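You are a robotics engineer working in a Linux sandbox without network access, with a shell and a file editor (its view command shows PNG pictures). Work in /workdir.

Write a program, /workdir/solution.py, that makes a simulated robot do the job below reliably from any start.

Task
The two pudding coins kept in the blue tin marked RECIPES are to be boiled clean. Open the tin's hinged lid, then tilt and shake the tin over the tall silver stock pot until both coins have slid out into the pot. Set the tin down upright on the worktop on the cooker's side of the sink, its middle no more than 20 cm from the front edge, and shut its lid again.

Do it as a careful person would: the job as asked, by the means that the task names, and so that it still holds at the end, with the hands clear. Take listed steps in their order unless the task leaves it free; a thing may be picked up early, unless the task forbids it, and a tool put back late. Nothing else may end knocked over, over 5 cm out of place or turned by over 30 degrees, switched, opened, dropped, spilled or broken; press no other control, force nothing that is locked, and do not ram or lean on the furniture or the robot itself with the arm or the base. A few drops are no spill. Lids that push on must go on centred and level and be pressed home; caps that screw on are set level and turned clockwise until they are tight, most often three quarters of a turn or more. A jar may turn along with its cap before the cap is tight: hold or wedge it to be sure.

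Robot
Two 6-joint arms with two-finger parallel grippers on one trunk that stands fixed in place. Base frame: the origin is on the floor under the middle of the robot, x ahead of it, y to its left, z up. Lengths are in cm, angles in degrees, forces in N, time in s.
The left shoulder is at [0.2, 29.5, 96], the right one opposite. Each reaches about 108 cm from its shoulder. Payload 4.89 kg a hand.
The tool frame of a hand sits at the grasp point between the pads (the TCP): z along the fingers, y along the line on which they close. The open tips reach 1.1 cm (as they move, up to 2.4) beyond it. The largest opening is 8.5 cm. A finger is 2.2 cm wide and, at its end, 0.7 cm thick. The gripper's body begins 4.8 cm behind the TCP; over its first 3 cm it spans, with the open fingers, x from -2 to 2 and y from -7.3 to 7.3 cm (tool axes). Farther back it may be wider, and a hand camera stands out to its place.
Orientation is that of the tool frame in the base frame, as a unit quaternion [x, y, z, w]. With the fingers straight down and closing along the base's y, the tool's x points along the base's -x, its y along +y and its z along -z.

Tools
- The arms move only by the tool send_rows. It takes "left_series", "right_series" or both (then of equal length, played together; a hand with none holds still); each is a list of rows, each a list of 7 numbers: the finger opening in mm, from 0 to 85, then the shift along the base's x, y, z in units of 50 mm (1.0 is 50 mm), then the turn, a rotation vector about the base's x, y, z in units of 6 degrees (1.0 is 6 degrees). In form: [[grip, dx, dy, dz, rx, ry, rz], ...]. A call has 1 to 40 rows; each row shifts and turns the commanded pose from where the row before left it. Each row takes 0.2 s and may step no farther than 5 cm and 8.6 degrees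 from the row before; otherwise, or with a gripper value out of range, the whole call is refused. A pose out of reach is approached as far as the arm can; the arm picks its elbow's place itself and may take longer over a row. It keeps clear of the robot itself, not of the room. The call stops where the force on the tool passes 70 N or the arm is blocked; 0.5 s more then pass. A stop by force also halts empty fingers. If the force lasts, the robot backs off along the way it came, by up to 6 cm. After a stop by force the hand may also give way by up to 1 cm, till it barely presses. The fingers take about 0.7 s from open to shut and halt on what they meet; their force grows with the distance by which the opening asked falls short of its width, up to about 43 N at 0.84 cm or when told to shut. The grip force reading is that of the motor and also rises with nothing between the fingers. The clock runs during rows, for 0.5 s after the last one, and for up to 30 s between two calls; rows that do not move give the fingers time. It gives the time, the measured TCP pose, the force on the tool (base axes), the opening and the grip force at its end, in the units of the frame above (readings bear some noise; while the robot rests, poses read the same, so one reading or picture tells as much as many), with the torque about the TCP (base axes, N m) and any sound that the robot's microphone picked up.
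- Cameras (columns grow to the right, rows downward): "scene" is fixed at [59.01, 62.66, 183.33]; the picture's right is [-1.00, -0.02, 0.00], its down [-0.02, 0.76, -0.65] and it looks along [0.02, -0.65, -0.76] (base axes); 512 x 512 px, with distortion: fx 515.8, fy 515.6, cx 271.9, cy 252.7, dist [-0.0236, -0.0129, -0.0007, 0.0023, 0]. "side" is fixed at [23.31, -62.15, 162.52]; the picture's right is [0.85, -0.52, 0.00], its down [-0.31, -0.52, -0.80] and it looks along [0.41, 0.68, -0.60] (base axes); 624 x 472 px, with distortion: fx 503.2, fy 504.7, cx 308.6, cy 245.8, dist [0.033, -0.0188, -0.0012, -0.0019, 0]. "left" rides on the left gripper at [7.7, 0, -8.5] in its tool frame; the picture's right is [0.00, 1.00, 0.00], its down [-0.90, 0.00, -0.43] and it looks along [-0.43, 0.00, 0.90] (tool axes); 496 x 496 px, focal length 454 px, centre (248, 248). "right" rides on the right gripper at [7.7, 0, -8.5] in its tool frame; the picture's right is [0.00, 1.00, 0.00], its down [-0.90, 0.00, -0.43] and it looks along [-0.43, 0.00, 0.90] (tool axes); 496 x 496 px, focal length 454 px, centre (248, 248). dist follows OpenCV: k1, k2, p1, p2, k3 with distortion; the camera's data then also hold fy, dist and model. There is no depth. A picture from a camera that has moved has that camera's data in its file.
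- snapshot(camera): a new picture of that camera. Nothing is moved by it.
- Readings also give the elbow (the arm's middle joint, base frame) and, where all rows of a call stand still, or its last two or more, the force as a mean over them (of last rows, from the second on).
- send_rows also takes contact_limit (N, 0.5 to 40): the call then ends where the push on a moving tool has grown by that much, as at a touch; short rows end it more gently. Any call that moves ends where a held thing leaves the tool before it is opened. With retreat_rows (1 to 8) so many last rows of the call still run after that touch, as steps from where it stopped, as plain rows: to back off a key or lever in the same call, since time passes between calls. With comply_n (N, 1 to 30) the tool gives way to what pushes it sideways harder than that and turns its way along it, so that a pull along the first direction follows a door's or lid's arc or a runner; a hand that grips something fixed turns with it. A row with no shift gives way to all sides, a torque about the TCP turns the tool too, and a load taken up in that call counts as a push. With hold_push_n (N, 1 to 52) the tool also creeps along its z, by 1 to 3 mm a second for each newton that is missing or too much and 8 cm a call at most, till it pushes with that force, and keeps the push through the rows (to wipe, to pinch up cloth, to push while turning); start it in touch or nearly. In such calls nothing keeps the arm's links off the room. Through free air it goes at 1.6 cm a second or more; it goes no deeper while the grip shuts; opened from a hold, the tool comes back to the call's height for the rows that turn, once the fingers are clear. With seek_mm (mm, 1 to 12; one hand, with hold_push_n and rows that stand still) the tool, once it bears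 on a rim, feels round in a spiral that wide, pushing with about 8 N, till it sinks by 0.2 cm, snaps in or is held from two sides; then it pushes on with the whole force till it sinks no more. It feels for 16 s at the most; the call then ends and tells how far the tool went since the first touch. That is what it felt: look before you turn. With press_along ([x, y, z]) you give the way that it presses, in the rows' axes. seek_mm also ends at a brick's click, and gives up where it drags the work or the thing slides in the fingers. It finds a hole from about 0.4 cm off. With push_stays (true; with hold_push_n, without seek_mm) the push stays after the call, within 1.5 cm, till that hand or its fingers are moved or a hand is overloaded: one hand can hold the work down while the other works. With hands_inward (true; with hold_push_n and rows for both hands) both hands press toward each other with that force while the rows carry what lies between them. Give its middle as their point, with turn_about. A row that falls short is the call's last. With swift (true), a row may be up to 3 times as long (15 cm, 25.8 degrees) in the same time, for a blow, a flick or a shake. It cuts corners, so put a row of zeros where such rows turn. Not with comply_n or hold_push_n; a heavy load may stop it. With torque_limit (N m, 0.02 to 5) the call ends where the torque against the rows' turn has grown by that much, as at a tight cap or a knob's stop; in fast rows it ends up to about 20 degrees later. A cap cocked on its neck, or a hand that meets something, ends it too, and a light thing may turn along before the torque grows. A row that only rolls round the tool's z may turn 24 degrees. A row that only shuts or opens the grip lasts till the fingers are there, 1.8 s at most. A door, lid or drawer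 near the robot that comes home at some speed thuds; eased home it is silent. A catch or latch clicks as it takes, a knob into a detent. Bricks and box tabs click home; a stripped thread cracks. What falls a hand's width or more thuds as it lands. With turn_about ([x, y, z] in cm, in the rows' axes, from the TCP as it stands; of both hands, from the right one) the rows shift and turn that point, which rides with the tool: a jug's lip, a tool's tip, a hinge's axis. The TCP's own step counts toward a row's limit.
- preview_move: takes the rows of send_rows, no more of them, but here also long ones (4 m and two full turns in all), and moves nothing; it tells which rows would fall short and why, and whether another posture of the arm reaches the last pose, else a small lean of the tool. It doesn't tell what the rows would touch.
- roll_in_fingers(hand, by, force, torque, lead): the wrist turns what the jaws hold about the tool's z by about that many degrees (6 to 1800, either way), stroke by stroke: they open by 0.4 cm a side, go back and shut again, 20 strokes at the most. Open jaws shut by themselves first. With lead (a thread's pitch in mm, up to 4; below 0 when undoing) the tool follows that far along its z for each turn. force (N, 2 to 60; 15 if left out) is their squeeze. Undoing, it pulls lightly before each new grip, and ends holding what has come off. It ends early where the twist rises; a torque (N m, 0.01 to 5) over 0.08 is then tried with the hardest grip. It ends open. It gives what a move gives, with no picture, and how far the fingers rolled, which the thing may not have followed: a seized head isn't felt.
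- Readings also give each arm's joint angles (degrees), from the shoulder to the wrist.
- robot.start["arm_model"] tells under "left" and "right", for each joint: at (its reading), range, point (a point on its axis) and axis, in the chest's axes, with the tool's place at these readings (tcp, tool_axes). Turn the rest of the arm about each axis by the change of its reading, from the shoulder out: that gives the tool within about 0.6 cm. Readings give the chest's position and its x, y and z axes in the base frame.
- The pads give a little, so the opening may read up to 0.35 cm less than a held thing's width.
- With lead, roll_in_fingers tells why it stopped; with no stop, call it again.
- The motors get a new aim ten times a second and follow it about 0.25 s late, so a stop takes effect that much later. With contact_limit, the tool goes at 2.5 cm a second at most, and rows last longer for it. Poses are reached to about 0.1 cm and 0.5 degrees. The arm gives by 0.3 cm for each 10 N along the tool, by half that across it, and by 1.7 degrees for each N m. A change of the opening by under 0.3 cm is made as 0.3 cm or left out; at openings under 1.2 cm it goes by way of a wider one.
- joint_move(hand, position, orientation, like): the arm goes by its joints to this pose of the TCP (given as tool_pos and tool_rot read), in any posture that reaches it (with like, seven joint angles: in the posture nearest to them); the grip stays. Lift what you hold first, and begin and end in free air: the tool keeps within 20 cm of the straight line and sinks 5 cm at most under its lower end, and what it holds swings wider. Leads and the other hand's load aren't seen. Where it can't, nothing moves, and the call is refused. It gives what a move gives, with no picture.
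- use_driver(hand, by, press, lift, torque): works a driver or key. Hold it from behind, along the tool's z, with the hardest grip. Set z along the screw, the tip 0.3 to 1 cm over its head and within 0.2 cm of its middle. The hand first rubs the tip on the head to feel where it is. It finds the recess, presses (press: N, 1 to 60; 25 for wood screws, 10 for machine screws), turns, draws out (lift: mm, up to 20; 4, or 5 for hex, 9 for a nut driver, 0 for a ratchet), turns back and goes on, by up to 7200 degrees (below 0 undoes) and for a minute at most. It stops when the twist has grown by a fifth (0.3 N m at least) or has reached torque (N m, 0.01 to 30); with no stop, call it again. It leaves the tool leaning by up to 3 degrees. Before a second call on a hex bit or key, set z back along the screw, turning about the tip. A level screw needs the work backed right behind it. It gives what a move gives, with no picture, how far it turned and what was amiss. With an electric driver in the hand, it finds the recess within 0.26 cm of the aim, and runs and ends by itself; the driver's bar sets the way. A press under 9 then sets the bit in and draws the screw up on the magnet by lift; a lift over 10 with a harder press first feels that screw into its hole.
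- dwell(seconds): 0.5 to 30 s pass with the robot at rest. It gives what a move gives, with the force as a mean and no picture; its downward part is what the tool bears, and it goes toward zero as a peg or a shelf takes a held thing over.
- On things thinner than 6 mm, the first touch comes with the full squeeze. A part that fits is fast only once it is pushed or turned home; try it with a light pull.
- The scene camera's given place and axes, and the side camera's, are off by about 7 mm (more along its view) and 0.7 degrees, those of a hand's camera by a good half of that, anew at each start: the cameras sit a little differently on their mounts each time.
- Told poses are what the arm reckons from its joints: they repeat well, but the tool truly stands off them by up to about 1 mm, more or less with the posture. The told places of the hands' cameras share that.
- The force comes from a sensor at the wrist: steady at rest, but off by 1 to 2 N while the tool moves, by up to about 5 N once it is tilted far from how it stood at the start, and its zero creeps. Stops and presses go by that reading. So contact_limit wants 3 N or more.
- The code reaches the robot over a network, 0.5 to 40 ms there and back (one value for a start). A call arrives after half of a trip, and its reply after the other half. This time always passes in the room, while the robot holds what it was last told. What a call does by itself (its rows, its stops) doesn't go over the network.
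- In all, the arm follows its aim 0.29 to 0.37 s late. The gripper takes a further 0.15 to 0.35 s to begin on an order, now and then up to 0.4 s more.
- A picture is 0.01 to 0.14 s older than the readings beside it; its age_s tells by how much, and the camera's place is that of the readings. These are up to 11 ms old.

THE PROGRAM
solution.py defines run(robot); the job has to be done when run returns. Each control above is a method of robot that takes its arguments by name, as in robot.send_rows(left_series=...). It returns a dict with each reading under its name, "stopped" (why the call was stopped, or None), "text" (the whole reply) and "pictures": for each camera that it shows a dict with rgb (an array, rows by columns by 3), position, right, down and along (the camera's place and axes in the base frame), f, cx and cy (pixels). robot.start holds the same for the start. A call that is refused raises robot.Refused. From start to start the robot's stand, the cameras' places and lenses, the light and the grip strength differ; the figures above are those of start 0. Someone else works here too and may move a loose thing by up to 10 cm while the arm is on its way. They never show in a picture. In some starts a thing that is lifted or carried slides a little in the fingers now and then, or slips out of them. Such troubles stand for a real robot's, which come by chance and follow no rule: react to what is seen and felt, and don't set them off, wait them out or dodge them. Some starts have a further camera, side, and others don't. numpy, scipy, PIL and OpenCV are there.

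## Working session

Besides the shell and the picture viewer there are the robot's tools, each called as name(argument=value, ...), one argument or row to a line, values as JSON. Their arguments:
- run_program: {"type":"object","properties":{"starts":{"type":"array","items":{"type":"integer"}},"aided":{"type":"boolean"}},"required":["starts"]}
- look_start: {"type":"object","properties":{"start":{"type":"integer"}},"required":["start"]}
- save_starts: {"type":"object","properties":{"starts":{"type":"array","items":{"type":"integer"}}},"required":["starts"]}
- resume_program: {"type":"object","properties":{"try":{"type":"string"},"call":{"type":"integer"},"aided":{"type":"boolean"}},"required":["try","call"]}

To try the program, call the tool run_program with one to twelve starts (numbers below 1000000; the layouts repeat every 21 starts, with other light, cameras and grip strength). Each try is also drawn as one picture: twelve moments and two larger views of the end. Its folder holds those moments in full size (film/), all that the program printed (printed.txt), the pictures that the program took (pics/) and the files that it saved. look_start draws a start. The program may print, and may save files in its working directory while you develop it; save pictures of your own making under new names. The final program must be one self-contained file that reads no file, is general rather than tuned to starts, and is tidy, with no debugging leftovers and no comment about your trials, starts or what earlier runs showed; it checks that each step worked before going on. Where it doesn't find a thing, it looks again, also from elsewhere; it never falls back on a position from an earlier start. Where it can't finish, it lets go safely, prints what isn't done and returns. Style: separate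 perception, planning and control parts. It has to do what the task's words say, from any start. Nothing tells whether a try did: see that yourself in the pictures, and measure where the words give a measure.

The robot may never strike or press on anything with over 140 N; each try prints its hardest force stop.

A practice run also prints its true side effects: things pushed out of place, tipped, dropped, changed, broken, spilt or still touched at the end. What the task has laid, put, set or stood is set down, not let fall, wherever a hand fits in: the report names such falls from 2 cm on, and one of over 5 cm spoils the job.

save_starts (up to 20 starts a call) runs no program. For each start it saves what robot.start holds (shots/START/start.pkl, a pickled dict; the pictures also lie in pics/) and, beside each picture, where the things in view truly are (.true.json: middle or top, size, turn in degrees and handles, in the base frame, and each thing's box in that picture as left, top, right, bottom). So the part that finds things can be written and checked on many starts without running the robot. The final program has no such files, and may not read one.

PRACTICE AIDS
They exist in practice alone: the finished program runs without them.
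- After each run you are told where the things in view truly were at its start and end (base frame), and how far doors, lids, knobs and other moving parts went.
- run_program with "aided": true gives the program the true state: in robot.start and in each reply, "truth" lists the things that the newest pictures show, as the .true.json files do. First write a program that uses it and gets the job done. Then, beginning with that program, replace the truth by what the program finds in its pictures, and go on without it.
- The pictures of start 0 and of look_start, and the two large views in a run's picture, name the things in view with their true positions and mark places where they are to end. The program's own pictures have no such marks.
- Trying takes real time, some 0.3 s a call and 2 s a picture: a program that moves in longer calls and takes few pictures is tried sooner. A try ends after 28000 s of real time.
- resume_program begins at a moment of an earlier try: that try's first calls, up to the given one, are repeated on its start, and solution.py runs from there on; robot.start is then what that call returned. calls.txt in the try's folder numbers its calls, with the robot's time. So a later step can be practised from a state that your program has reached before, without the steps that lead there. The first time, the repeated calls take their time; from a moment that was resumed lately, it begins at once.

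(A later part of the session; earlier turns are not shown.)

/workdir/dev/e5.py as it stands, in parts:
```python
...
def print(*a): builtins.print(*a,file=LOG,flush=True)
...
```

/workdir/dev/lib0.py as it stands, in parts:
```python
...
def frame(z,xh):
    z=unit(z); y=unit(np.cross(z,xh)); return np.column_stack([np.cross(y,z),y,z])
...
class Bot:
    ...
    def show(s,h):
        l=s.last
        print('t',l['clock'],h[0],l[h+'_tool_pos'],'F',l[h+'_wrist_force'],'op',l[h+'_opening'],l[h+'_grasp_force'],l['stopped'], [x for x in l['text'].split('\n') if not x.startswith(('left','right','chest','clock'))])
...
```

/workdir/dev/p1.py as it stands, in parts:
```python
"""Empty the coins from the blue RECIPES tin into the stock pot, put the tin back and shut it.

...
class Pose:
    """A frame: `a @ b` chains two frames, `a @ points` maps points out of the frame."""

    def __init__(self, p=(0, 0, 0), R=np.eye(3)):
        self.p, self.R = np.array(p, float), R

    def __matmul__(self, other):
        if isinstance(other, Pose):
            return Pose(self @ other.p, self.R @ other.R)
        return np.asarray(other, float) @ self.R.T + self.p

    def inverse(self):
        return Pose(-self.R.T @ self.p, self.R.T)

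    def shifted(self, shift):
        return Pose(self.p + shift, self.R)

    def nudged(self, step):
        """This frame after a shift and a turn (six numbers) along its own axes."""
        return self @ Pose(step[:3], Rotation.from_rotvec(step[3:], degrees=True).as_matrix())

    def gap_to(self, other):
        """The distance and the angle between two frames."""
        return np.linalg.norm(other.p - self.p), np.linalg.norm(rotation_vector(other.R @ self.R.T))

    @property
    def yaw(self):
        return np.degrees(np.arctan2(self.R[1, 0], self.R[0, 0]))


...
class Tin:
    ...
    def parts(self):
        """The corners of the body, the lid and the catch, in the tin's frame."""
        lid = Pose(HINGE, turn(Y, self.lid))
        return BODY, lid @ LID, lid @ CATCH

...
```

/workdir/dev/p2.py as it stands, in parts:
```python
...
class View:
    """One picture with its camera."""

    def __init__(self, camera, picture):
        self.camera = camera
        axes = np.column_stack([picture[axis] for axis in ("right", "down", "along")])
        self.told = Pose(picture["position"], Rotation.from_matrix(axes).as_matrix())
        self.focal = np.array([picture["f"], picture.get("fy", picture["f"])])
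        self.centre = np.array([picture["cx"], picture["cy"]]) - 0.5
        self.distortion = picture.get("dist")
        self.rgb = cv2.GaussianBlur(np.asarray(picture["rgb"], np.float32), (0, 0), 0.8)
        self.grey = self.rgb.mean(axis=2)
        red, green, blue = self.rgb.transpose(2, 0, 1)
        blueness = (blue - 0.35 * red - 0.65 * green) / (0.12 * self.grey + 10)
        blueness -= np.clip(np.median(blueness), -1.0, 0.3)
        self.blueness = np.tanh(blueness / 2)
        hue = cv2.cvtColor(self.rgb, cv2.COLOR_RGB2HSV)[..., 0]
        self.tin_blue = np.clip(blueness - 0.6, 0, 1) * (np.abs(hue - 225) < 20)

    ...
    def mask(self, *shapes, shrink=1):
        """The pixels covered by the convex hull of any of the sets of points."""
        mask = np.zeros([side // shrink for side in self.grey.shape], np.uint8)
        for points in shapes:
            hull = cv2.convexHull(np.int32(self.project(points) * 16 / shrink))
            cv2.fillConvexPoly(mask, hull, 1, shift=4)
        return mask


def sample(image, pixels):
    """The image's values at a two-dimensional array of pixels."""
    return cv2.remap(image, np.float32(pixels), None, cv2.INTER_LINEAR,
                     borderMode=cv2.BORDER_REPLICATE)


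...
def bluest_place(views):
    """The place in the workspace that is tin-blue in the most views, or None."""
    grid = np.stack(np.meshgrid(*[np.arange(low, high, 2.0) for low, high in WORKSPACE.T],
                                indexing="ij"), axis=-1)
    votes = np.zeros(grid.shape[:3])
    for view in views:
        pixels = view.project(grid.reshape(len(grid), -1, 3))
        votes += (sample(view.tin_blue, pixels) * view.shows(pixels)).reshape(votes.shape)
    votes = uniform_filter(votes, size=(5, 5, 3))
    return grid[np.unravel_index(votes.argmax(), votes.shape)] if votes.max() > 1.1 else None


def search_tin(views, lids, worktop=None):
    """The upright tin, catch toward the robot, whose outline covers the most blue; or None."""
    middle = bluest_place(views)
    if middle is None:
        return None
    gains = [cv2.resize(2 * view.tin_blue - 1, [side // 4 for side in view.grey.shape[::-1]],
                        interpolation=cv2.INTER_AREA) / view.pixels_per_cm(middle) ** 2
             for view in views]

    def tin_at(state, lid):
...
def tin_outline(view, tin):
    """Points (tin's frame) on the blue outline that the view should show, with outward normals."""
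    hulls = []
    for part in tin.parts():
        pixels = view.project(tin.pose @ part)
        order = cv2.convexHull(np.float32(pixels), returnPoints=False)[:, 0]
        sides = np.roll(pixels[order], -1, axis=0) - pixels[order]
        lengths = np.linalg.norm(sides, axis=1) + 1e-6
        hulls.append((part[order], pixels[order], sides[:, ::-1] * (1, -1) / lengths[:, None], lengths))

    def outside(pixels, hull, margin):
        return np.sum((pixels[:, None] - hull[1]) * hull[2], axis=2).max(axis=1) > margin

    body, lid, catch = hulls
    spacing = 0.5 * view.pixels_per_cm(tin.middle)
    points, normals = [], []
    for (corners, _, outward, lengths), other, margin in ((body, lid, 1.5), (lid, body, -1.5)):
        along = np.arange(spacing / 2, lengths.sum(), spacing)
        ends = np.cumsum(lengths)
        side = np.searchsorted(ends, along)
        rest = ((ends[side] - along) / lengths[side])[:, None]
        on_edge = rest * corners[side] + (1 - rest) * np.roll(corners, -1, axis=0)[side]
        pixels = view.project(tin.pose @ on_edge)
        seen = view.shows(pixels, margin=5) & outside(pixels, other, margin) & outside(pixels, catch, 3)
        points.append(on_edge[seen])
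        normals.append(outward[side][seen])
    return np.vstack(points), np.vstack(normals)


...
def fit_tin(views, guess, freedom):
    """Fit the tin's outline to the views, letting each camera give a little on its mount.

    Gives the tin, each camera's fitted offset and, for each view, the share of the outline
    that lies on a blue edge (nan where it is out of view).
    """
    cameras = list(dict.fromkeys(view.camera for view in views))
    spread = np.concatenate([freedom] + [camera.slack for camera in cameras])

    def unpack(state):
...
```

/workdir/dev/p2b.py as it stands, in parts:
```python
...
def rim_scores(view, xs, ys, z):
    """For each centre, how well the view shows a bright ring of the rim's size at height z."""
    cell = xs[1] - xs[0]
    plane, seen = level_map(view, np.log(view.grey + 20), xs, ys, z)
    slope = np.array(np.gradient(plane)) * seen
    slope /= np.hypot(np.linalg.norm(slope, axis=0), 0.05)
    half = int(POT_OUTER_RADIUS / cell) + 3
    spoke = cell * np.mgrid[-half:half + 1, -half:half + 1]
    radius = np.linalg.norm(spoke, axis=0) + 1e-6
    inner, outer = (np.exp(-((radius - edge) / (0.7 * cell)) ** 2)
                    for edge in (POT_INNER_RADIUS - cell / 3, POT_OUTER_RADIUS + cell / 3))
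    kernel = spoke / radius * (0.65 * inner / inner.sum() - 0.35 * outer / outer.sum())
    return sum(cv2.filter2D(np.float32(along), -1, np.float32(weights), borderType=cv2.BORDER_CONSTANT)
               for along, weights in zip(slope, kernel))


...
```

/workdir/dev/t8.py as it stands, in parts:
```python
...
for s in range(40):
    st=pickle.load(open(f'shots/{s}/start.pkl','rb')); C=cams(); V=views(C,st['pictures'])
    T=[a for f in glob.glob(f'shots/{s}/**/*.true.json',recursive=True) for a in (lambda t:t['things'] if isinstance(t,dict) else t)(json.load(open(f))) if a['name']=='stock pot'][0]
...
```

```bash
cd /workdir; cat > dev/sol.py <<'E'
"""Tip the coins from the blue RECIPES tin into the stock pot, then put the tin back and shut it.

The left hand does the work; the right hand only carries a camera that watches it.
Lengths are in cm and angles in degrees; places are in the base frame unless noted.
"""
from dataclasses import dataclass, replace

import cv2
import numpy as np
from scipy.ndimage import binary_fill_holes, uniform_filter
from scipy.optimize import least_squares
from scipy.spatial.transform import Rotation

# ============================================================ geometry and the things' shapes

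X, Y, Z = np.eye(3)


def rotation(vector):
    return Rotation.from_rotvec(vector, degrees=True).as_matrix()


def rotation_vector(matrix):
    return Rotation.from_matrix(matrix).as_rotvec(degrees=True)


def box(xs, ys, zs):
    return np.array([(x, y, z) for x in xs for y in ys for z in zs], float)


def circle(centre, radius):
    angles = np.radians(np.arange(0, 360, 10))
    return centre + radius * np.column_stack([np.cos(angles), np.sin(angles), 0 * angles])


class Pose:
    """A frame: `a @ b` chains two frames, `a @ points` maps points out of the frame."""

    def __init__(self, p=(0, 0, 0), R=np.eye(3)):
        self.p, self.R = np.array(p, float), R

    def __matmul__(self, other):
        if isinstance(other, Pose):
            return Pose(self @ other.p, self.R @ other.R)
        return np.asarray(other, float) @ self.R.T + self.p

    def inverse(self):
        return Pose(-self.R.T @ self.p, self.R.T)

    def shifted(self, shift):
        return Pose(self.p + shift, self.R)

    def backed(self, distance):
        """This frame drawn back along its own z."""
        return self.shifted(-distance * self.R[:, 2])

    def nudged(self, step):
        """This frame after a shift and a turn (six numbers) along its own axes."""
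        return self @ Pose(step[:3], rotation(step[3:]))

    def step_to(self, other):
        """The shift and the rotation vector that lead to another frame."""
        return other.p - self.p, rotation_vector(other.R @ self.R.T)

    def gap_to(self, other):
        """The distance and the angle to another frame."""
        return np.linalg.norm(self.step_to(other), axis=1)


# The tin's frame lies in the middle of its bottom, with x from the catch to the hinge.
TIN_HALF_DEPTH, TIN_HALF_WIDTH, TIN_HEIGHT, TIN_CORNER = 5.5, 8.45, 7.5, 1.4
TIN_FOOT = 0.4  # the rounded foot mirrors the worktop and does not look blue
TIN_WALLS = (-TIN_HALF_DEPTH, TIN_HALF_DEPTH), (-TIN_HALF_WIDTH, TIN_HALF_WIDTH)
BODY = np.array([(sx * (TIN_HALF_DEPTH - TIN_CORNER * (1 - np.cos(a))),
                  sy * (TIN_HALF_WIDTH - TIN_CORNER * (1 - np.sin(a))), z)
                 for sx, sy, z in box((-1, 1), (-1, 1), (TIN_FOOT, TIN_HEIGHT))
                 for a in np.radians([0, 30, 60, 90])])
HINGE = np.array([5.7, 0.0, 7.7])
LID = box((-11.27, -0.17), (-8.52, 8.52), (0.0, 0.27))  # from the hinge
CATCH = box((-12.9, -11.2), (-2.0, 2.0), (-0.3, 0.3))  # from the hinge
SHUT, OPEN = 0.0, 105.0
COINS, COIN_RADIUS = 2, 1.2
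POT_INNER_RADIUS, POT_OUTER_RADIUS, POT_DEPTH = 13.35, 14.4, 22.8


@dataclass(frozen=True)
class Tin:
    pose: Pose
    lid: float

    def parts(self):
        """The corners of the body, the lid and the catch, in the tin's frame."""
        lid = Pose(HINGE, rotation(Y * self.lid))
        return BODY, lid @ LID, lid @ CATCH

    @property
    def middle(self):
        return self.pose @ (Z * TIN_HEIGHT / 2)


@dataclass(frozen=True)
class Edge:
    """The worktop's front edge: a point on it and the level direction into the worktop."""
    point: np.ndarray
    inward: np.ndarray

    def distance(self, point):
        return (point - self.point) @ self.inward


# ================================================================================= perception

WORKSPACE = np.array([(25.0, -70.0, 70.0), (105.0, 70.0, 115.0)])

# How far a fit may move the tin, along and about its own axes.
ANY_HEIGHT = np.array([5, 5, 5, 0.01, 0.01, 20])
ON_WORKTOP = np.array([5, 5, 0.05, 0.01, 0.01, 20])
IN_FINGERS = np.array([2, 0.2, 2, 2, 10, 2])


@dataclass
class Mount:
    """How a camera is taken to sit, relative to its told place, and how unsure that is."""
    offset: Pose
    slack: float


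class View:
    """One picture with its camera."""

    def __init__(self, name, mount, picture):
        self.name, self.mount = name, mount
        axes = np.column_stack([picture[axis] for axis in ("right", "down", "along")])
        self.told = Pose(picture["position"], Rotation.from_matrix(axes).as_matrix())
        self.focal = np.array([picture["f"], picture.get("fy", picture["f"])])
        self.centre = np.array([picture["cx"], picture["cy"]]) - 0.5
        self.distortion = picture.get("dist")
        self.rgb = cv2.GaussianBlur(np.asarray(picture["rgb"], np.float32), (0, 0), 0.8)
        self.grey = self.rgb.mean(axis=2)
        red, green, blue = self.rgb.transpose(2, 0, 1)
        blueness = (blue - 0.35 * red - 0.65 * green) / (0.12 * self.grey + 10)
        blueness -= np.clip(np.median(blueness), -1.0, 0.3)
        self.blueness = np.tanh(blueness / 2)
        hue = cv2.cvtColor(self.rgb, cv2.COLOR_RGB2HSV)[..., 0]
        self.tin_blue = np.float32(binary_fill_holes((blueness > 1.0) & (np.abs(hue - 225) < 20)))

    def project(self, points, offset=None):
        """The pixels of points; with an offset, as if the camera sat that way on its mount."""
        local = (self.told @ (offset or self.mount.offset)).inverse() @ points
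        xy = np.clip(local[..., :2] / np.maximum(local[..., 2:], 0.1), -1.5, 1.5)
        if self.distortion is not None:
            k1, k2, p1, p2, k3 = self.distortion
            r2 = np.sum(xy * xy, axis=-1, keepdims=True)
            radial = 1 + r2 * (k1 + r2 * (k2 + r2 * k3))
            xy = xy * (radial + 2 * xy @ [[p2], [p1]]) + r2 * (p2, p1)
        return xy * self.focal + self.centre

    def shows(self, pixels, margin=2):
        size = np.array(self.grey.shape[::-1])
        return np.all((pixels >= margin) & (pixels < size - margin), axis=-1)

    def pixels_per_cm(self, point):
        return self.focal[0] / np.linalg.norm(point - self.told.p)

    def mask(self, *shapes, shrink=1):
        """The pixels covered by the convex hull of any of the sets of points."""
        mask = np.zeros([side // shrink for side in self.grey.shape], np.uint8)
        for points in shapes:
            hull = cv2.convexHull(np.int32(self.project(points) * 16 / shrink))
            cv2.fillConvexPoly(mask, hull, 1, shift=4)
        return mask


def sample(image, pixels):
    """The image's values at a two-dimensional array of pixels."""
    return cv2.remap(image, np.float32(pixels), None, cv2.INTER_LINEAR,
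                     borderMode=cv2.BORDER_REPLICATE)


# ---- the tin

def bluest_place(views):
    """The place in the workspace that is tin-blue in the most views, or None."""
    axes = [np.arange(low, high, 2.0) for low, high in WORKSPACE.T]
    grid = np.stack(np.meshgrid(*axes, indexing="ij"), axis=-1)
    votes = np.zeros(grid.shape[:3])
    for view in views:
        pixels = view.project(grid.reshape(len(grid), -1, 3))
        votes += (sample(view.tin_blue, pixels) * view.shows(pixels)).reshape(votes.shape)
    votes = uniform_filter(votes, size=(5, 5, 3))
    return grid[np.unravel_index(votes.argmax(), votes.shape)] if votes.max() > 1.1 else None


def search_tin(views, worktop):
    """The upright tin, shut or open, whose outline covers the blue best; or None.

    The catch is taken to be on the robot's side. Without a worktop height, that is sought too.
    """
    middle = bluest_place(views)
    if middle is None:
        return None
    gains = [cv2.resize(view.tin_blue - 0.45, [side // 4 for side in view.grey.shape[::-1]],
                        interpolation=cv2.INTER_AREA) / view.pixels_per_cm(middle) ** 2
             for view in views]

    def tin_at(state):
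        return Tin(Pose(state[:3], rotation(Z * state[3])), state[4])

    def cover(state):
        tin = tin_at(state)
        shapes = [tin.pose @ part for part in tin.parts()[:2]]
        return sum(np.sum(gain * view.mask(*shapes, shrink=4)) for view, gain in zip(views, gains))

    def climb(state):
        moves = np.diag([1, 1, worktop is None, 5, 0])[:4]
        best = cover(state)
        for size in (2.0, 1.0, 0.4):
            improved = True
            while improved:
                improved = False
                for move in size * np.vstack([moves, -moves]):
                    if abs(state[3] + move[3]) < 90 and (score := cover(state + move)) > best:
                        state, best, improved = state + move, score, True
        return state

    height = middle[2] - TIN_HEIGHT / 2 if worktop is None else worktop
    found = []
    for lid in (SHUT, OPEN):
        seeds = [np.array([middle[0] + dx, middle[1] + dy, height, yaw, lid])
                 for dx, dy, yaw in box((-12, -8, -4, 0, 4), (-8, -4, 0, 4, 8), range(-60, 61, 30))]
        found += map(climb, sorted(seeds, key=cover)[-3:])
    return tin_at(max(found, key=cover))


def tin_outline(view, tin, offset):
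    """Points (tin's frame) on the blue outline that the view should show, with outward normals."""
    hulls = []
    for part in tin.parts():
        pixels = view.project(tin.pose @ part, offset)
        order = cv2.convexHull(np.float32(pixels), returnPoints=False)[:, 0]
        sides = np.roll(pixels[order], -1, axis=0) - pixels[order]
        lengths = np.linalg.norm(sides, axis=1) + 1e-6
        outward = sides[:, ::-1] * (1, -1) / lengths[:, None]
        hulls.append((part[order], pixels[order], outward, lengths))

    def outside(pixels, hull, margin):
        return np.sum((pixels[:, None] - hull[1]) * hull[2], axis=2).max(axis=1) > margin

    body, lid, catch = hulls
    spacing = 0.5 * view.pixels_per_cm(tin.middle)
    points, normals = [], []
    for (corners, _, outward, lengths), other, margin in ((body, lid, 1.5), (lid, body, -1.5)):
        ends = np.cumsum(lengths)
        along = np.arange(spacing / 2, ends[-1], spacing)
        side = np.searchsorted(ends, along)
        rest = ((ends[side] - along) / lengths[side])[:, None]
        on_side = rest * corners[side] + (1 - rest) * np.roll(corners, -1, axis=0)[side]
        pixels = view.project(tin.pose @ on_side, offset)
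        seen = view.shows(pixels, 5) & outside(pixels, other, margin) & outside(pixels, catch, 3)
        points.append(on_side[seen])
        normals.append(outward[side][seen])
    return np.vstack(points), np.vstack(normals)


def blue_edges(view, tin, offset, reach):
    """Where the blue truly ends, within `reach` cm of the tin's outline.

    Gives the outline points that have such an edge, their normals, the edges' pixels and
    the number of points tried.
    """
    points, normals = tin_outline(view, tin, offset)
    if not len(points):
        return points, normals, normals, 0
    pixels = view.project(tin.pose @ points, offset)
    span = max(2, round(reach * view.pixels_per_cm(tin.middle))) + 1.5
    steps = np.arange(-span, span + 0.25, 0.5)
    profile = sample(view.blueness, pixels[:, None] + steps[:, None] * normals[:, None])
    drop = profile[:, :-4] - profile[:, 4:]
    peak = drop[:, 1:-1].argmax(axis=1) + 1
    before, top, after = (drop[np.arange(len(drop)), peak + k] for k in (-1, 0, 1))
    good = (top > 0.1) & (top >= before) & (top >= after)
    step = steps[peak + 2] + 0.25 * (after - before) / (np.abs(2 * top - before - after) + 1e-6)
    return points[good], normals[good], (pixels + step[:, None] * normals)[good], len(points)


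@dataclass(frozen=True)
class Fit:
    """A fitted tin, the cameras' fitted offsets, and the share of its outline seen in each view."""
    tin: Tin
    offsets: dict
    support: list

    @property
    def agreement(self):
        """The support that at least two views give."""
        return sorted(self.support)[-min(2, len(self.support))]


def fit_tin(views, guess, freedom):
    """Fit the tin's outline to the views, letting each camera give a little on its mount."""
    mounts = {view.name: view.mount for view in views}
    spread = np.vstack([freedom] + [np.full(6, mount.slack) for mount in mounts.values()])

    def unpack(state):
        steps = state.reshape(-1, 6) * spread
        offsets = {name: mounts[name].offset.nudged(step) for name, step in zip(mounts, steps[1:])}
        return replace(guess, pose=guess.pose.nudged(steps[0])), offsets

    def misses(state, matches):
        tin, offsets = unpack(state)
        return [np.sum(normals * (view.project(tin.pose @ points, offsets[view.name]) - edges), 1)
                for view, (points, normals, edges, _) in zip(views, matches)]

    def residuals(state, matches, scale):
        miss = np.concatenate(misses(state, matches))
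        return np.concatenate([state, 0.7 * np.sign(miss) * np.sqrt(np.log1p((miss / scale) ** 2))])

    state = np.zeros(spread.size)
    for reach, scale in ((1.5, 4.0), (0.8, 2.0), (0.3, 1.0), (0.15, 0.7)):
        tin, offsets = unpack(state)
        matches = [blue_edges(view, tin, offsets[view.name], reach) for view in views]
        state = least_squares(residuals, state, args=(matches, scale), max_nfev=8).x
    support = [np.sum(np.abs(miss) < 1.5) / max(match[3], 40)
               for miss, match in zip(misses(state, matches), matches)]
    return Fit(*unpack(state), support)


def find_tin(views, worktop=None):
    """The tin standing upright, or None."""
    guess = search_tin(views, worktop)
    if guess is None:
        return None
    fit = fit_tin(views, guess, ANY_HEIGHT if worktop is None else ON_WORKTOP)
    return fit.tin if fit.agreement > 0.58 else None


def find_held_tin(views, expected):
    """The pose of the open tin in the fingers, where it may have sunk; or None."""
    fits = [fit_tin(views, Tin(expected.shifted(-Z * sunk), OPEN), IN_FINGERS) for sunk in (0, 1.5)]
    best = max(fits, key=lambda fit: sum(fit.support))
    return best.tin.pose if best.agreement > 0.5 else None


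# ---- the pot

def rim_scores(view, xs, ys, z):
    """For each centre, how well the view shows a bright ring of the rim's size at height z."""
    cell = xs[1] - xs[0]
    pixels = view.project(np.stack(np.meshgrid(xs, ys, [z], indexing="ij"), axis=-1)[:, :, 0])
    slope = np.array(np.gradient(np.log(sample(view.grey, pixels) + 20))) * view.shows(pixels)
    slope /= np.hypot(np.linalg.norm(slope, axis=0), 0.05)
    half = int(POT_OUTER_RADIUS / cell) + 3
    spoke = cell * np.mgrid[-half:half + 1, -half:half + 1]
    radius = np.linalg.norm(spoke, axis=0) + 1e-6
    inner, outer = (np.exp(-((radius - edge) / (0.7 * cell)) ** 2)
                    for edge in (POT_INNER_RADIUS - cell / 3, POT_OUTER_RADIUS + cell / 3))
    kernel = spoke / radius * (0.65 * inner / inner.sum() - 0.35 * outer / outer.sum())
    return sum(cv2.filter2D(np.float32(along), -1, np.float32(weights),
                            borderType=cv2.BORDER_CONSTANT)
               for along, weights in zip(slope, kernel))


def best_rim(views, centre, spread, cell):
    """The score and the middle of the rim that the views show best, in a box about a centre."""
    margin = POT_OUTER_RADIUS + 2
    dx, dy = (np.arange(-half - margin, half + margin, cell) for half in spread[:2])
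    inside = np.outer(np.abs(dx) <= spread[0], np.abs(dy) <= spread[1])
    found = []
    for dz in np.arange(-spread[2], spread[2] + 0.1, 1.25 * cell):
        scores = inside * sum(rim_scores(view, centre[0] + dx, centre[1] + dy, centre[2] + dz)
                              for view in views)
        i, j = np.unravel_index(scores.argmax(), scores.shape)
        found.append((scores[i, j], centre + (dx[i], dy[j], dz)))
    return max(found, key=lambda entry: entry[0])


def find_pot(views, centre, spread):
    """The middle of the stock pot's rim, in a box about a centre; or None."""
    _, rough = best_rim(views, centre, spread, cell=0.7)
    score, rim = best_rim(views, rough, np.minimum(spread, 2.0), cell=0.4)
    return rim if score > 0.42 else None


def find_tall_pot(views, worktop):
    """The rim of a tall pot anywhere in the workspace, or None."""
    low, high = WORKSPACE[:, :2]
    return find_pot(views, np.append((low + high) / 2, worktop + 28), np.append((high - low) / 2, 10))


# ---- the coins and the worktop

def count_coins(view, opening, floor):
    """The number of copper coins on a floor that show through an opening (both given as points)."""
    region = (view.mask(opening) & view.mask(floor)) > 0
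    if not region.any():
        return 0
    red, green, blue = np.log(view.rgb + 10).transpose(2, 0, 1)
    warmth = (red - green) + 0.5 * (green - blue)
    copper = region & (warmth > 0.3 + max(0, np.median(warmth[region]))) & (red > green + 0.15)
    copper = cv2.morphologyEx(np.uint8(copper), cv2.MORPH_CLOSE, np.ones((3, 3)))
    whole = np.pi * (COIN_RADIUS * view.pixels_per_cm(floor.mean(axis=0))) ** 2
    areas = cv2.connectedComponentsWithStats(copper)[2][1:, cv2.CC_STAT_AREA] / whole
    return int(np.sum(np.ceil(areas[areas > 0.06] / 1.2)))


def coins_in_tin(view, tin):
    opening = box(*TIN_WALLS, [TIN_HEIGHT]) * (0.93, 0.94, 1)
    return count_coins(view, tin.pose @ opening, tin.pose @ box(*TIN_WALLS, (0, 2 * COIN_RADIUS)))


def coins_in_pot(view, rim):
    floor = [circle(rim + Z * (z - POT_DEPTH), POT_INNER_RADIUS) for z in (0, 2 * COIN_RADIUS)]
    return count_coins(view, circle(rim, POT_INNER_RADIUS - 0.7), np.vstack(floor))


def find_front_edge(view, spot):
    """The line in front of a spot on the worktop where the bright top ends; or None."""
    back, along = np.arange(0, 35, 0.25), np.arange(-12, 12.1, 1.0)
    found = []
    for yaw in range(-30, 31, 2):
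        inward, across, _ = rotation(Z * yaw).T
        pixels = view.project(spot - back[:, None, None] * inward + along[:, None] * across)
        light, seen = np.log(sample(view.grey, pixels) + 20), view.shows(pixels)
        drop = np.mean((light[:-2] - light[2:]).clip(-0.5, 0.5) * seen[:-2] * seen[2:], axis=1)
        found.append((drop.max(), Edge(spot - back[drop.argmax() + 1] * inward, inward)))
    score, edge = max(found, key=lambda entry: entry[0])
    return edge if score > 0.25 else None


# =================================================================================== planning

CAMERA_ON_TOP, CAMERA_ASIDE, CAMERA_BELOW = 0, -90, 180  # rolls of the hand
HAND_CAMERA = Pose((7.7, 0, -8.5), rotation(-25.6 * Y))  # in the tool frame; looks along its z
PINCH_OPENING, CAGE_OPENING, WIDE_OPEN = 40, 35, 85  # mm
PINCH_PITCH = 65
PINCH_POINT = np.array([1.0, 8.35, 4.3])  # on the left short wall, in the tin's frame
SPOUT = np.array([5.0, -8.0, TIN_HEIGHT])  # the corner of the tin that the coins leave by
RIM_CLEARANCE = 3.8
EDGE_DISTANCES = 7.5, 17.0  # of the tin's middle from the front edge, well within the 20 cm allowed


def aim(azimuth, pitch, roll):
    """The orientation whose z points that way, pitched down from level, and is rolled about it."""
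    level = np.column_stack([Z, -Y, X])
    return rotation(Z * azimuth) @ rotation(Y * pitch) @ level @ rotation(Z * roll)


def look_pose(target, azimuth, pitch, distance, roll):
    """The hand's pose that has its camera look at a target."""
    return Pose(target, aim(azimuth, pitch, roll)).backed(distance) @ HAND_CAMERA.inverse()


def overhead_pose(tin, back=0.0):
    """The hand's pose for looking down on the tin, clear of its open lid."""
    return tin.pose @ look_pose((0.5 - back, 0, 5), 0, 82, 35, CAMERA_ON_TOP)


def watch_pose(tin, target):
    """The right hand's pose for watching a target from high up beside the tin."""
    x, y, z = sight = target - (tin.middle + (-18, -34, 52))
    azimuth, pitch = np.degrees([np.arctan2(y, x), np.arctan2(-z, np.hypot(x, y))])
    return look_pose(target, azimuth, pitch, np.linalg.norm(sight), CAMERA_BELOW)


def scan_poses():
    """High poses from which the left camera sees the workspace, strip by strip."""
    x, _, z = WORKSPACE.mean(axis=0)
    return [look_pose((x, y, z), azimuth, 58, 60, CAMERA_ASIDE)
            for y, azimuth in ((30, 10), (0, -10), (-30, -35))]


def routes(start, goal):
    """Ways between two free poses: up, across with the wrist rolling one way or the other, down."""
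    swing = np.cross(Z, start.R.T @ goal.R @ Z)
    swing *= np.degrees(np.arctan2(np.linalg.norm(swing), start.R[:, 2] @ goal.R[:, 2])
                        ) / (np.linalg.norm(swing) + 1e-9)
    roll = rotation_vector((start.R @ rotation(swing)).T @ goal.R)[2]
    top = max(start.p[2], goal.p[2])
    for drawn_in in (0.0, 0.2):
        ends = [np.append((1 - drawn_in * (pose.p[2] < top)) * pose.p[:2], top)
                for pose in (start, goal)]
        for turn in (roll, roll - np.copysign(360, roll)):
            yield [Pose((1 - f) * ends[0] + f * ends[1],
                        start.R @ rotation(f * swing) @ rotation(f * turn * Z))
                   for f in np.linspace(0, 1, 5)] + [goal]


def lid_point(angle, radius):
    """A point in the plane of the lid when it stands at an angle, in the tin's frame."""
    return HINGE + rotation(Y * angle) @ (-radius * X)


def opening_path(tin):
    """A pose before the tin, then a path on which the shut fingertips lift the lid by its catch."""
    hand = aim(0, 35, CAMERA_ON_TOP)
    angles = np.arange(0, 101, 10)
    radii = np.interp(angles, (0, 10, 50), (11.9, 11.7, 10.3))
    tips = [(-12, 0, 11), (-10, 0, 6), (-6.3, 0, 6), *map(lid_point, angles, radii)]
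    tips.append(lid_point(80, radii[-1]))
    return [tin.pose @ Pose(tip - hand @ (1.1, 0, 2.3), hand) for tip in tips]


def shutting_path(tin, angles):
    """Poses with the lid's free edge between the parted fingers, resting on the lower one."""
    path = []
    for angle in angles:
        hand = aim(0, np.interp(angle, (0, 96), (28, 70)), CAMERA_ASIDE)
        tip = lid_point(angle, np.interp(angle, (0, 20, 96), (12.1, 11.6, 10.6)))
        path.append(tin.pose @ Pose(tip - hand @ (0, -CAGE_OPENING / 20, 2.1), hand))
    return path


def pinch_pose(tin):
    """The hand's pose with the tin's left wall between the fingers."""
    return tin.pose @ Pose(PINCH_POINT, aim(0, PINCH_PITCH, CAMERA_BELOW))


def badly_gripped(grip):
    """Whether the tin (its pose in the tool frame) has slid too far to be poured safely."""
    distance, angle = grip.inverse().gap_to(pinch_pose(Tin(Pose(), OPEN)))
    return distance > 2.0 or angle > 10


def above_rim(grip, hand, place, point, rim):
    """The hand's pose that has a point of the tin over a place, and all of the tin above the rim."""
    tin = Pose(R=hand) @ grip
    lowest = (tin @ np.vstack(Tin(tin, OPEN).parts()))[:, 2].min()
    return Pose(np.append(place[:2] - (tin @ point)[:2], rim[2] + RIM_CLEARANCE - lowest), hand)


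def raised_poses(grip, spot, rim):
    """Poses that hold the tin over its spot, higher than the pot, leaning a little to its hinge."""
    hand = aim(0, PINCH_PITCH + 5, CAMERA_BELOW)
    return [above_rim(grip, hand, spot.p + shift, np.zeros(3), rim)
            for shift in ((0, 0, 0), (-3, 6, 0), (-6, 12, 0))]


@dataclass(frozen=True)
class Pour:
    """The way from the raised tin to over the pot, and the poses that tip it further."""
    way: list
    tilts: list


def pour_plans(grip, raised, rim):
    """Pours that keep the lid hanging open, with the spout over the pot's middle or near it."""
    roll = 124
    for shift, azimuth in (((1.5, 1.5, 0), -25), ((-2, 1.5, 0), -20), ((-5, 2, 0), -10),
                           ((-5, -3, 0), 0)):
        def tipped(pitch, share=1.0):
            hand = aim(share * azimuth, pitch, CAMERA_BELOW + share * roll)
            return above_rim(grip, hand, rim + shift, SPOUT, rim)

        entry = tipped(24)
        way = [raised]
        for share in np.linspace(0, 1, 9)[1:]:
            pose = tipped(np.interp(share, np.linspace(0, 1, 5), (70, 60, 42, 29, 24)), share)
            pose.p[:2] = (raised.p + share * (entry.p - raised.p))[:2]
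            way.append(pose)
        yield Pour(way, [tipped(pitch) for pitch in range(15, -26, -5)])


def shake_path(pose, grip, times):
    """Quick strokes along the axis of the tin's mouth."""
    return [pose.shifted(-2.5 * (pose @ grip).R[:, 2]), pose] * times


def resting_place(tin, edge):
    """Where the tin stands, shifted if need be to a proper distance from the front edge."""
    distance = edge.distance(tin.middle)
    return tin.pose.shifted((np.clip(distance, *EDGE_DISTANCES) - distance) * edge.inward)


# ==================================================================================== control

# The most that one row may shift and turn.
BRISK, STEADY, TIPPING, GENTLE = (4.0, 7.0), (2.5, 5.0), (2.0, 2.5), (1.0, 3.0)
CREEP, EASE = (0.3, 2.0), (0.1, 1.0)
MAX_ROUNDS, MAX_POURS = 14, 3


class Setback(Exception):
    """A step did not go as planned."""


class Arms:
    """Moves the hands along paths of poses and makes sure that they got there."""

    def __init__(self, robot):
        self.robot, self.reading = robot, robot.start
        self.opening = {"left": WIDE_OPEN, "right": WIDE_OPEN}
        self.thuds = 0

    def pose(self, hand="left"):
        return Pose(self.reading[f"{hand}_tool_pos"],
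                    Rotation.from_quat(self.reading[f"{hand}_tool_rot"]).as_matrix())

    @property
    def holding(self):
        """Whether the left fingers are told to shut and something keeps them apart."""
        return self.opening["left"] == 0 and self.reading["left_opening"] > 0.12

    def steps(self, hand, path, pace):
        steps = [self.pose(hand)]
        for goal in path:
            here = steps[-1]
            shift, turn = here.step_to(goal)
            count = max(1, int(np.ceil(np.max(here.gap_to(goal) / pace) - 0.1)))
            steps += [Pose(here.p + f * shift, rotation(f * turn) @ here.R)
                      for f in np.arange(1, count + 1) / count]
        return steps[1:]

    def series(self, hand, steps):
        moves = (here.step_to(there) for here, there in zip([self.pose(hand)] + steps, steps))
        return {f"{hand}_series": [[self.opening[hand], *(shift / 5).tolist(), *(turn / 6).tolist()]
                                   for shift, turn in moves]}

    def reaches(self, path, hand="left"):
        try:
            reply = self.robot.preview_move(**self.series(hand, self.steps(hand, path, (20, 40))))
        except self.robot.Refused:
            return False
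        return "every row is in reach" in reply["text"]

    def send(self, hand, steps, **limits):
        """Play one row for each step and a last one at rest; tell whether the call was stopped."""
        try:
            self.reading = self.robot.send_rows(**self.series(hand, steps + steps[-1:]), **limits)
        except self.robot.Refused as refusal:
            raise Setback(f"a move was refused ({refusal})") from refusal
        self.thuds += self.reading["text"].count("thud")
        return bool(self.reading["stopped"])

    def feel_along(self, path, pace, hand="left", **limits):
        """Follow a path; tell whether something stopped the hand on the way."""
        while path:
            steps = self.steps(hand, path, pace)
            steps, path = steps[:39], steps[39:]
            if self.send(hand, steps, **limits):
                return True
            if np.any(self.pose(hand).gap_to(steps[-1]) > (1.0, 4.0)):
                raise Setback(f"the {hand} hand fell short of its aim")
        return False

    def follow(self, path, pace, hand="left", **limits):
        if self.feel_along(path, pace, hand, **limits):
            raise Setback(f"the {hand} hand was stopped ({self.reading['stopped']})")

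    def travel(self, goal, hand="left", opening=WIDE_OPEN):
        """Take the empty hand to a pose in free air."""
        self.opening[hand] = opening
        route = next((way for way in routes(self.pose(hand), goal) if self.reaches(way, hand)), None)
        if route is None:
            raise Setback(f"a pose is out of the {hand} hand's reach")
        self.follow(route, BRISK, hand)

    def retrace(self, path):
        """Go back to the start of a path from wherever the left hand is on it."""
        nearest = np.argmin([self.pose().gap_to(pose) @ (1, 0.3) for pose in path])
        self.follow(path[nearest::-1], STEADY)

    def grip(self, opening):
        self.opening["left"] = opening
        self.send("left", [self.pose()] * 3)

    def withdraw(self, distance):
        self.follow([self.pose().backed(distance)], STEADY)


class Eyes:
    """Takes the pictures and keeps what is known about the cameras' mounts."""

    def __init__(self, robot):
        self.robot = robot
        self.mounts = {name: Mount(Pose(), 0.4 if name in ("left", "right") else 0.7)
                       for name in robot.start["pictures"]}

    def first_views(self):
        return [View(name, self.mounts[name], picture)
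                for name, picture in self.robot.start["pictures"].items()]

    def view(self, name):
        return View(name, self.mounts[name], self.robot.snapshot(camera=name)["pictures"][name])

    def views(self):
        """A view from each camera: the left one, the right one, then the fixed ones."""
        return [self.view(name) for name in dict.fromkeys(["left", "right", *self.mounts])]

    def adopt(self, offsets):
        for name, mount in self.mounts.items():
            mount.offset = offsets[name]
            mount.slack *= 0.25 if name == "left" else 0.5


class Job:
    """Looks at the tin, does the step that its state calls for, and looks again."""

    def __init__(self, robot):
        self.arms, self.eyes = Arms(robot), Eyes(robot)
        self.tin = self.worktop = self.edge = self.rim = self.grip = None
        self.coins_left, self.coins_in_pot, self.pours = COINS, None, 0

    def work(self):
        self.survey()
        for _ in range(MAX_ROUNDS):
            self.inspect_tin()
            step = self.next_step()
            if step is None:
                return
            try:
                step()
            except Setback as setback:
                print(f"Setback: {setback}.")
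                self.let_go()
        self.inspect_tin()

    def next_step(self):
        if self.pours and self.coins_in_pot is None:
            return self.count_pot
        if self.must_pour or not self.well_placed:
            return self.open_lid if self.tin.lid == SHUT else self.handle_tin
        return self.shut_lid if self.tin.lid == OPEN else None

    @property
    def must_pour(self):
        return self.coins_left > 0 and self.pours < MAX_POURS

    @property
    def well_placed(self):
        return (self.tin is not None and self.edge is not None
                and TIN_HALF_DEPTH < self.edge.distance(self.tin.middle) < EDGE_DISTANCES[1] + 2)

    def undone(self):
        """What the last looks do not show as done."""
        in_pot = self.coins_in_pot or 0
        checks = {f"only {in_pot} of the {COINS} coins were seen in the pot": in_pot >= COINS,
                  "the tin was not seen upright near the front edge": self.well_placed,
                  "the lid was not seen shut": self.tin is not None and self.tin.lid == SHUT}
        return [fault for fault, done in checks.items() if not done]

    # ---- looking

    def scan(self, find, name):
        """Look over the workspace from one place after another until `find` gives a result."""
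        earlier = []
        for pose in scan_poses():
            self.arms.travel(pose)
            views = self.eyes.views()
            found = find(views + earlier, self.worktop)
            if found is not None:
                return found
            earlier.append(views[0])
        raise Setback(f"the {name} was not found")

    def watch(self, target):
        """Turn the right hand's camera to a target, unless it looks there already."""
        pose = watch_pose(self.tin, target)
        if np.any(self.arms.pose("right").gap_to(pose) > (4, 6)):
            self.arms.travel(pose, "right")

    def survey(self):
        first = self.eyes.first_views()
        self.tin = find_tin(first) or self.scan(find_tin, "tin")
        self.calibrate()
        self.locate_edge()
        self.locate_pot(find_tall_pot(first, self.worktop))

    def calibrate(self):
        """See the tin with the left camera rolled three ways; that fixes it and the mounts."""
        for _ in range(3):
            self.watch(self.tin.middle)
            before = self.eyes.view("right")
            close = []
            for azimuth, pitch, roll in ((-10, 55, CAMERA_BELOW), (-20, 70, CAMERA_ASIDE)):
                self.arms.travel(look_pose(self.tin.middle, azimuth, pitch, 38, roll))
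                close.append(self.eyes.view("left"))
            self.arms.travel(overhead_pose(self.tin))
            views = self.eyes.views()
            self.tin = find_tin(views) or self.scan(find_tin, "tin")
            then, now = (fit_tin([view], self.tin, ON_WORKTOP).tin for view in (before, views[1]))
            fit = fit_tin(close + views, self.tin, ANY_HEIGHT)
            if then.pose.gap_to(now.pose)[0] < 0.5 and min(fit.support[:3]) > 0.55:
                self.eyes.adopt(fit.offsets)
                self.tin, self.worktop = fit.tin, fit.tin.pose.p[2]
                return
        raise Setback("the views of the tin do not agree")

    def locate_edge(self):
        for back in (0, 8, 16):
            if back:
                self.arms.travel(overhead_pose(self.tin, back))
            self.edge = find_front_edge(self.eyes.view("left"), self.tin.pose.p)
            if self.edge is not None:
                return
        raise Setback("the worktop's front edge was not found")

    def locate_pot(self, hint):
        """Measure the pot's rim from above; give that view."""
        for azimuth in (10, 35, 20):
            hint = self.scan(find_tall_pot, "stock pot") if hint is None else hint
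            self.arms.travel(look_pose(hint, azimuth, 72, 38, CAMERA_ON_TOP))
            view = self.eyes.view("left")
            hint = find_pot([view], hint, (12, 12, 7))
            if hint is not None:
                self.rim = hint
                return
        raise Setback("the stock pot's rim was not found")

    def inspect_tin(self):
        """Look down on the tin: where it stands, how its lid is and what is left in it."""
        for _ in range(4):
            aimed = self.tin
            self.watch(aimed.middle)
            self.arms.travel(overhead_pose(aimed))
            views = self.eyes.views()
            self.tin = None
            self.tin = find_tin(views, self.worktop) or self.scan(find_tin, "upright tin")
            if self.tin.pose.gap_to(aimed.pose)[0] < 2:
                if self.pours and self.tin.lid == OPEN:
                    self.coins_left = coins_in_tin(views[0], self.tin)
                return
        raise Setback("the tin is not where it was seen")

    def confirm_tin(self):
        """Make sure, with the hand about to touch it, that the tin is still as it was."""
        tin = find_tin(self.eyes.views(), self.worktop)
        if tin is None:
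            raise Setback("the tin was lost from sight")
        known, self.tin = self.tin, tin
        if tin.lid != known.lid or np.any(tin.pose.gap_to(known.pose) > (1.0, 5.0)):
            raise Setback("the tin has moved")

    def measure_grip(self):
        """See how the tin sits in the fingers now; give the views, or None if it is not seen."""
        if not self.arms.holding:
            raise Setback("the tin is not in the fingers")
        hand, views = self.arms.pose(), self.eyes.views()
        seen = find_held_tin(views, hand @ self.grip)
        if seen is None:
            return None
        self.grip = hand.inverse() @ seen
        return views

    def require_good_grip(self):
        views = self.measure_grip()
        if views is None or badly_gripped(self.grip):
            raise Setback("the tin does not sit well in the fingers")
        return views

    def count_pot(self):
        """Look into the pot, from further sides if not both coins show."""
        self.coins_in_pot = 0
        for azimuth, pitch in ((10, 85), (35, 72), (5, 70)):
            self.arms.travel(look_pose(self.rim, azimuth, pitch, 33, CAMERA_ON_TOP))
            view = self.eyes.view("left")
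            rim = find_pot([view], self.rim, (12, 12, 0))
            self.rim = self.rim if rim is None else rim
            self.coins_in_pot = max(self.coins_in_pot, coins_in_pot(view, self.rim))
            if self.coins_in_pot + self.coins_left >= COINS:
                return

    # ---- the lid

    def open_lid(self):
        self.arms.travel(opening_path(self.tin)[0], opening=0)
        self.confirm_tin()
        self.arms.follow(opening_path(self.tin)[1:], GENTLE)

    def shut_lid(self):
        lowering = np.linspace(96, 3, 13)
        self.arms.travel(shutting_path(self.tin, lowering)[0].backed(6), opening=CAGE_OPENING)
        self.confirm_tin()
        path = shutting_path(self.tin, lowering)
        self.arms.follow(path[:1], GENTLE, contact_limit=6)
        self.arms.follow(path[1:], GENTLE)
        self.arms.follow(shutting_path(self.tin, (0, -6)), EASE)
        self.arms.withdraw(5)

    # ---- the tin in the hand

    def handle_tin(self):
        """Pick the open tin up, pour if there are coins in it, and set it down."""
        spot = resting_place(self.tin, self.edge)
        self.pick_up()
        try:
            if self.must_pour:
                self.pour(spot)
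        finally:
            if self.arms.holding:
                self.set_down(spot)

    def pick_up(self):
        self.arms.travel(pinch_pose(self.tin).backed(12), opening=PINCH_OPENING)
        self.confirm_tin()
        pinch = pinch_pose(self.tin)
        self.arms.follow([pinch.backed(8)], GENTLE)
        self.arms.follow([pinch], GENTLE, contact_limit=6)
        self.arms.grip(0)
        self.grip = self.arms.pose().inverse() @ self.tin.pose
        if not self.arms.holding:
            raise Setback("the fingers missed the tin's wall")
        self.arms.follow([pinch.shifted(4 * Z)], GENTLE)
        self.require_good_grip()

    def choose_pour(self, starts, part):
        """The first pour, from any of the raised poses, whose given part is in reach."""
        for raised in starts:
            for pour in pour_plans(self.grip, raised, self.rim):
                if self.arms.reaches(pour.way[part] + pour.tilts):
                    return pour
        raise Setback("the pot is out of reach for pouring")

    def pour(self, spot):
        raised = self.choose_pour(raised_poses(self.grip, spot, self.rim), slice(None)).way[0]
        self.arms.follow([raised], STEADY)
        self.watch((self.rim + 2 * (raised @ self.grip).p + self.rim) / 4 + 5 * Z)
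        self.require_good_grip()
        pour = self.choose_pour([raised], slice(None))
        try:
            self.arms.follow(pour.way[1:], STEADY)
            self.track_pot(self.require_good_grip()[1:])
            pour = self.choose_pour([raised], slice(-1, None))
            self.arms.follow(pour.way[-1:], TIPPING)
            self.tip_out(pour.tilts)
        finally:
            self.arms.retrace(pour.way + pour.tilts)

    def track_pot(self, views):
        """Make sure that the pot is under the tin, and follow it if it has been moved."""
        for view in views:
            rim = find_pot([view], self.rim, (14, 14, 0))
            if rim is not None:
                self.rim = rim if np.linalg.norm(rim - self.rim) > 2.5 else self.rim
                return
        raise Setback("the pot was lost from sight")

    def tip_out(self, tilts):
        """Tilt and shake, and shake on while fewer coins were heard to land than the tin held."""
        self.pours, self.coins_in_pot, self.arms.thuds = self.pours + 1, None, 0
        for stage in (tilts[:3], tilts[3:]):
            self.arms.follow(stage, TIPPING)
            self.arms.follow(shake_path(stage[-1], self.grip, 3), BRISK)
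        for _ in range(2):
            if self.arms.thuds < self.coins_left and self.arms.holding:
                self.arms.follow(shake_path(tilts[-1], self.grip, 5), BRISK)

    def set_down(self, spot):
        """Lower the tin until the worktop bears it, then let go."""
        self.measure_grip()
        self.arms.follow([spot.shifted(5 * Z) @ self.grip.inverse()], STEADY)
        self.watch(Tin(spot, OPEN).middle)
        self.measure_grip()
        self.arms.follow([spot.shifted(2.5 * Z) @ self.grip.inverse()], GENTLE, contact_limit=5)
        self.tin = Tin(spot, OPEN)
        self.let_go()

    def let_go(self):
        """Lower the tin, if it is held, until it is borne; then open and draw the hand back."""
        for _ in range(3):
            if not self.arms.holding:
                break
            height = (self.arms.pose() @ self.grip).p[2] - self.worktop
            self.arms.feel_along([self.arms.pose().shifted(-(height + 1.5) * Z)], CREEP,
                                 contact_limit=4)
            if not self.arms.holding or not self.measure_grip():
                continue
            if (self.arms.pose() @ self.grip).p[2] < self.worktop + 1.0:
                break
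        if self.arms.opening["left"] < PINCH_OPENING and self.grip is not None:
            self.arms.grip(PINCH_OPENING)
        self.grip = None
        self.arms.withdraw(12)


def run(robot):
    job = Job(robot)
    try:
        job.work()
    except Setback as setback:
        print(f"Stopped: {setback}.")
    faults = job.undone()
    print(f"Not done: {'; '.join(faults)}." if faults else "Done.")
E
cat > dev/off.py <<'E'
import pickle,time,sys,glob,json
exec(open('dev/sol.py').read())
np.set_printoptions(precision=2,suppress=True,linewidth=200)
def load(run,n): return pickle.load(open(f'runs/{run}/snap{n:02d}.pkl','rb'))
def cams(): return {n:Mount(Pose(),0.4 if n in('left','right') else 0.7) for n in ('left','right','scene','side')}
def views(C,d,names=None): return [View(n,C[n],d[n]) for n in (names or C) if n in d]
def adopt(C,off):
    for n in off: C[n].offset=off[n]; C[n].slack*=0.25 if n=='left' else 0.5
def yaw(p): return round(np.degrees(np.arctan2(p.R[1,0],p.R[0,0])),1)
def truth(d,name):
    t=d['truth']; t=t['things'] if isinstance(t,dict) else t
    return next((a for a in t if a['name']==name),None)
def tool(d): l=d['last']; return Pose(l['left_tool_pos'],Rotation.from_quat(l['left_tool_rot']).as_matrix())
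def draw(view,tin):
    im=cv2.cvtColor(np.uint8(view.rgb.clip(0,255)),cv2.COLOR_RGB2BGR)
    p,n=tin_outline(view,tin,None)
    for u in view.project(tin.pose@p): cv2.circle(im,tuple(np.int32(u*16)),12,(0,0,255),-1,shift=4)
    return im
def tile(ims,cols,sz,out):
    L=[]
    for im in ims:
        k=sz/max(im.shape[:2]); im=cv2.resize(im,None,fx=k,fy=k,interpolation=cv2.INTER_AREA if k<1 else cv2.INTER_CUBIC)
        o=np.zeros((sz,sz,3),np.uint8); o[:im.shape[0],:im.shape[1]]=im[:sz,:sz]; L.append(o)
    while len(L)%cols: L.append(L[0]*0)
    cv2.imwrite(out,np.vstack([np.hstack(L[i:i+cols]) for i in range(0,len(L),cols)]))
E
cat > dev/t11.py <<'E'
exec(open('dev/off.py').read())
import importlib.util
sys.path.insert(0,'dev'); import lib0
print(np.abs(aim(10,35,0)-lib0.aim(10,35)).max(),np.abs(aim(10,35,180)-lib0.aim(10,35,False)).max(), look_pose(np.array([51,-15,95.]),0,78,30,0).p)
print(aim(0,50,-90)@Y, lib0.aim(0,50)[:,0])
for s in range(7,15):
    run=f'009_start{s}'; C=cams()
    V=views(C,load(run,0))+views(C,load(run,1))+views(C,load(run,3),['left'])
    t0=time.time(); tin=find_tin(V[:4]); t1=time.time(); F=fit_tin(V,tin,ANY_HEIGHT); adopt(C,F.offsets); wt=F.tin.pose.p[2]
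    c=np.r_[truth(load(run,3),'recipes tin')['centre'][:2],90]
    e=find_front_edge(V[-1],F.tin.pose.p)
    print(s,F.tin.pose.p-c,'%.1fs'%(t1-t0),'edge',e and (round(e.distance(c),2),e.inward),end=' ')
    out=[]
    for n,lid in((4,SHUT),(5,OPEN),(6,OPEN),(13,OPEN),(14,OPEN),(17,SHUT)):
        d=load(run,n); c=np.r_[truth(d,'recipes tin')['centre'][:2],90]
        for names in (['left','right'],['left','right','scene']):
            W=views(C,d,names); g=find_tin(W,wt)
            out.append('None' if g is None else '%.2f%s'%(np.linalg.norm(g.pose.p-c),'' if g.lid==lid else '!'))
        if n in(5,13): out.append('coins %d'%coins_in_tin(W[0],g))
    rim=find_pot(views(C,load(run,2)),np.r_[c[0]+27,15,118],(12,12,7))
    print(*out,rim,coins_in_pot(views(C,load(run,18))[0],rim))
E
python dev/t11.py
```

```text
1.1102230246251565e-16 1.1102230246251565e-16 [ 43.85 -15.   112.91]
[ 0.77 -0.    0.64] [0.77 0.   0.64]
7 [-0.11  0.06  0.09] 0.5s edge (np.float64(11.36), array([1., 0., 0.])) 0.18 0.17 0.17 0.16 coins 2 0.09 0.10 0.18 0.16 coins 0 0.28 0.27 0.15 0.14 [ 75.8   17.8  116.25] 2
8 [-0.14 -0.    0.26] 0.5s edge (np.float64(11.39), array([1., 0., 0.])) 0.24 0.25 0.31 0.30 coins 2 0.27 0.27 0.33 0.32 coins 0 0.34 0.33 0.32 0.32 [ 80.8   17.8  116.25] 2
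9 [ 0.24 -0.03 -0.07] 0.4s edge (np.float64(11.01), array([1., 0., 0.])) 0.40 0.40 0.20 0.22 coins 2 0.46 0.47 0.20 0.22 coins 0 0.26 0.25 0.24 0.24 [ 86.2   17.8  116.25] 2
10 [-0.27  0.1   0.18] 0.4s edge (np.float64(11.52), array([1., 0., 0.])) 0.27 0.26 0.32 0.32 coins 2 0.33 0.33 0.33 0.34 coins 0 0.35 0.36 0.37 0.37 [ 75.7   17.7  116.38] 2
11 [-0.02  0.    0.23] 0.5s edge (np.float64(11.02), array([1., 0., 0.])) 0.23 0.22 0.23 0.23 coins 2 0.23 0.23 0.24 0.24 coins 0 0.26 0.25 0.22 0.22 [ 81.2   17.8  116.25] 2
12 [-0.09  0.17  0.31] 0.5s edge (np.float64(11.34), array([1., 0., 0.])) 0.36 0.35 0.36 0.35 coins 2 0.32 0.31 0.40 0.39 coins 0 0.40 0.39 0.41 0.40 [ 86.    18.1  116.25] 2
13 [-0.08  0.15  0.12] 0.4s edge (np.float64(11.08), array([1., 0., 0.])) 0.22 0.21 0.18 0.17 coins 2 0.12 0.12 0.21 0.20 coins 0 0.30 0.30 0.20 0.19 [ 76.    17.7  116.25] 2
14 [-0.15  0.    0.21] 0.4s edge (np.float64(11.4), array([1., 0., 0.])) None 0.21 0.24 0.24 coins 2 0.24 0.22 0.26 0.25 coins 0 0.38 0.36 0.25 0.24 [ 80.8   17.8  116.25] 2
```

```bash
cd /workdir; cat > dev/t12.py <<'E'
exec(open('dev/off.py').read())
run='009_start14'; C=cams(); W=views(C,load(run,4),['left','right'])
print(bluest_place(W)); g=search_tin(W,90.2)
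if g: print(g.pose.p,yaw(g.pose),g.lid,fit_tin(W,g,ON_WORKTOP).support)
E
python dev/t12.py
```

```text
[71.  0. 70.]
[ 57.  -15.   90.2] 0.0 0.0 [np.float64(0.5888888888888889), np.float64(0.7777777777777778)]
```

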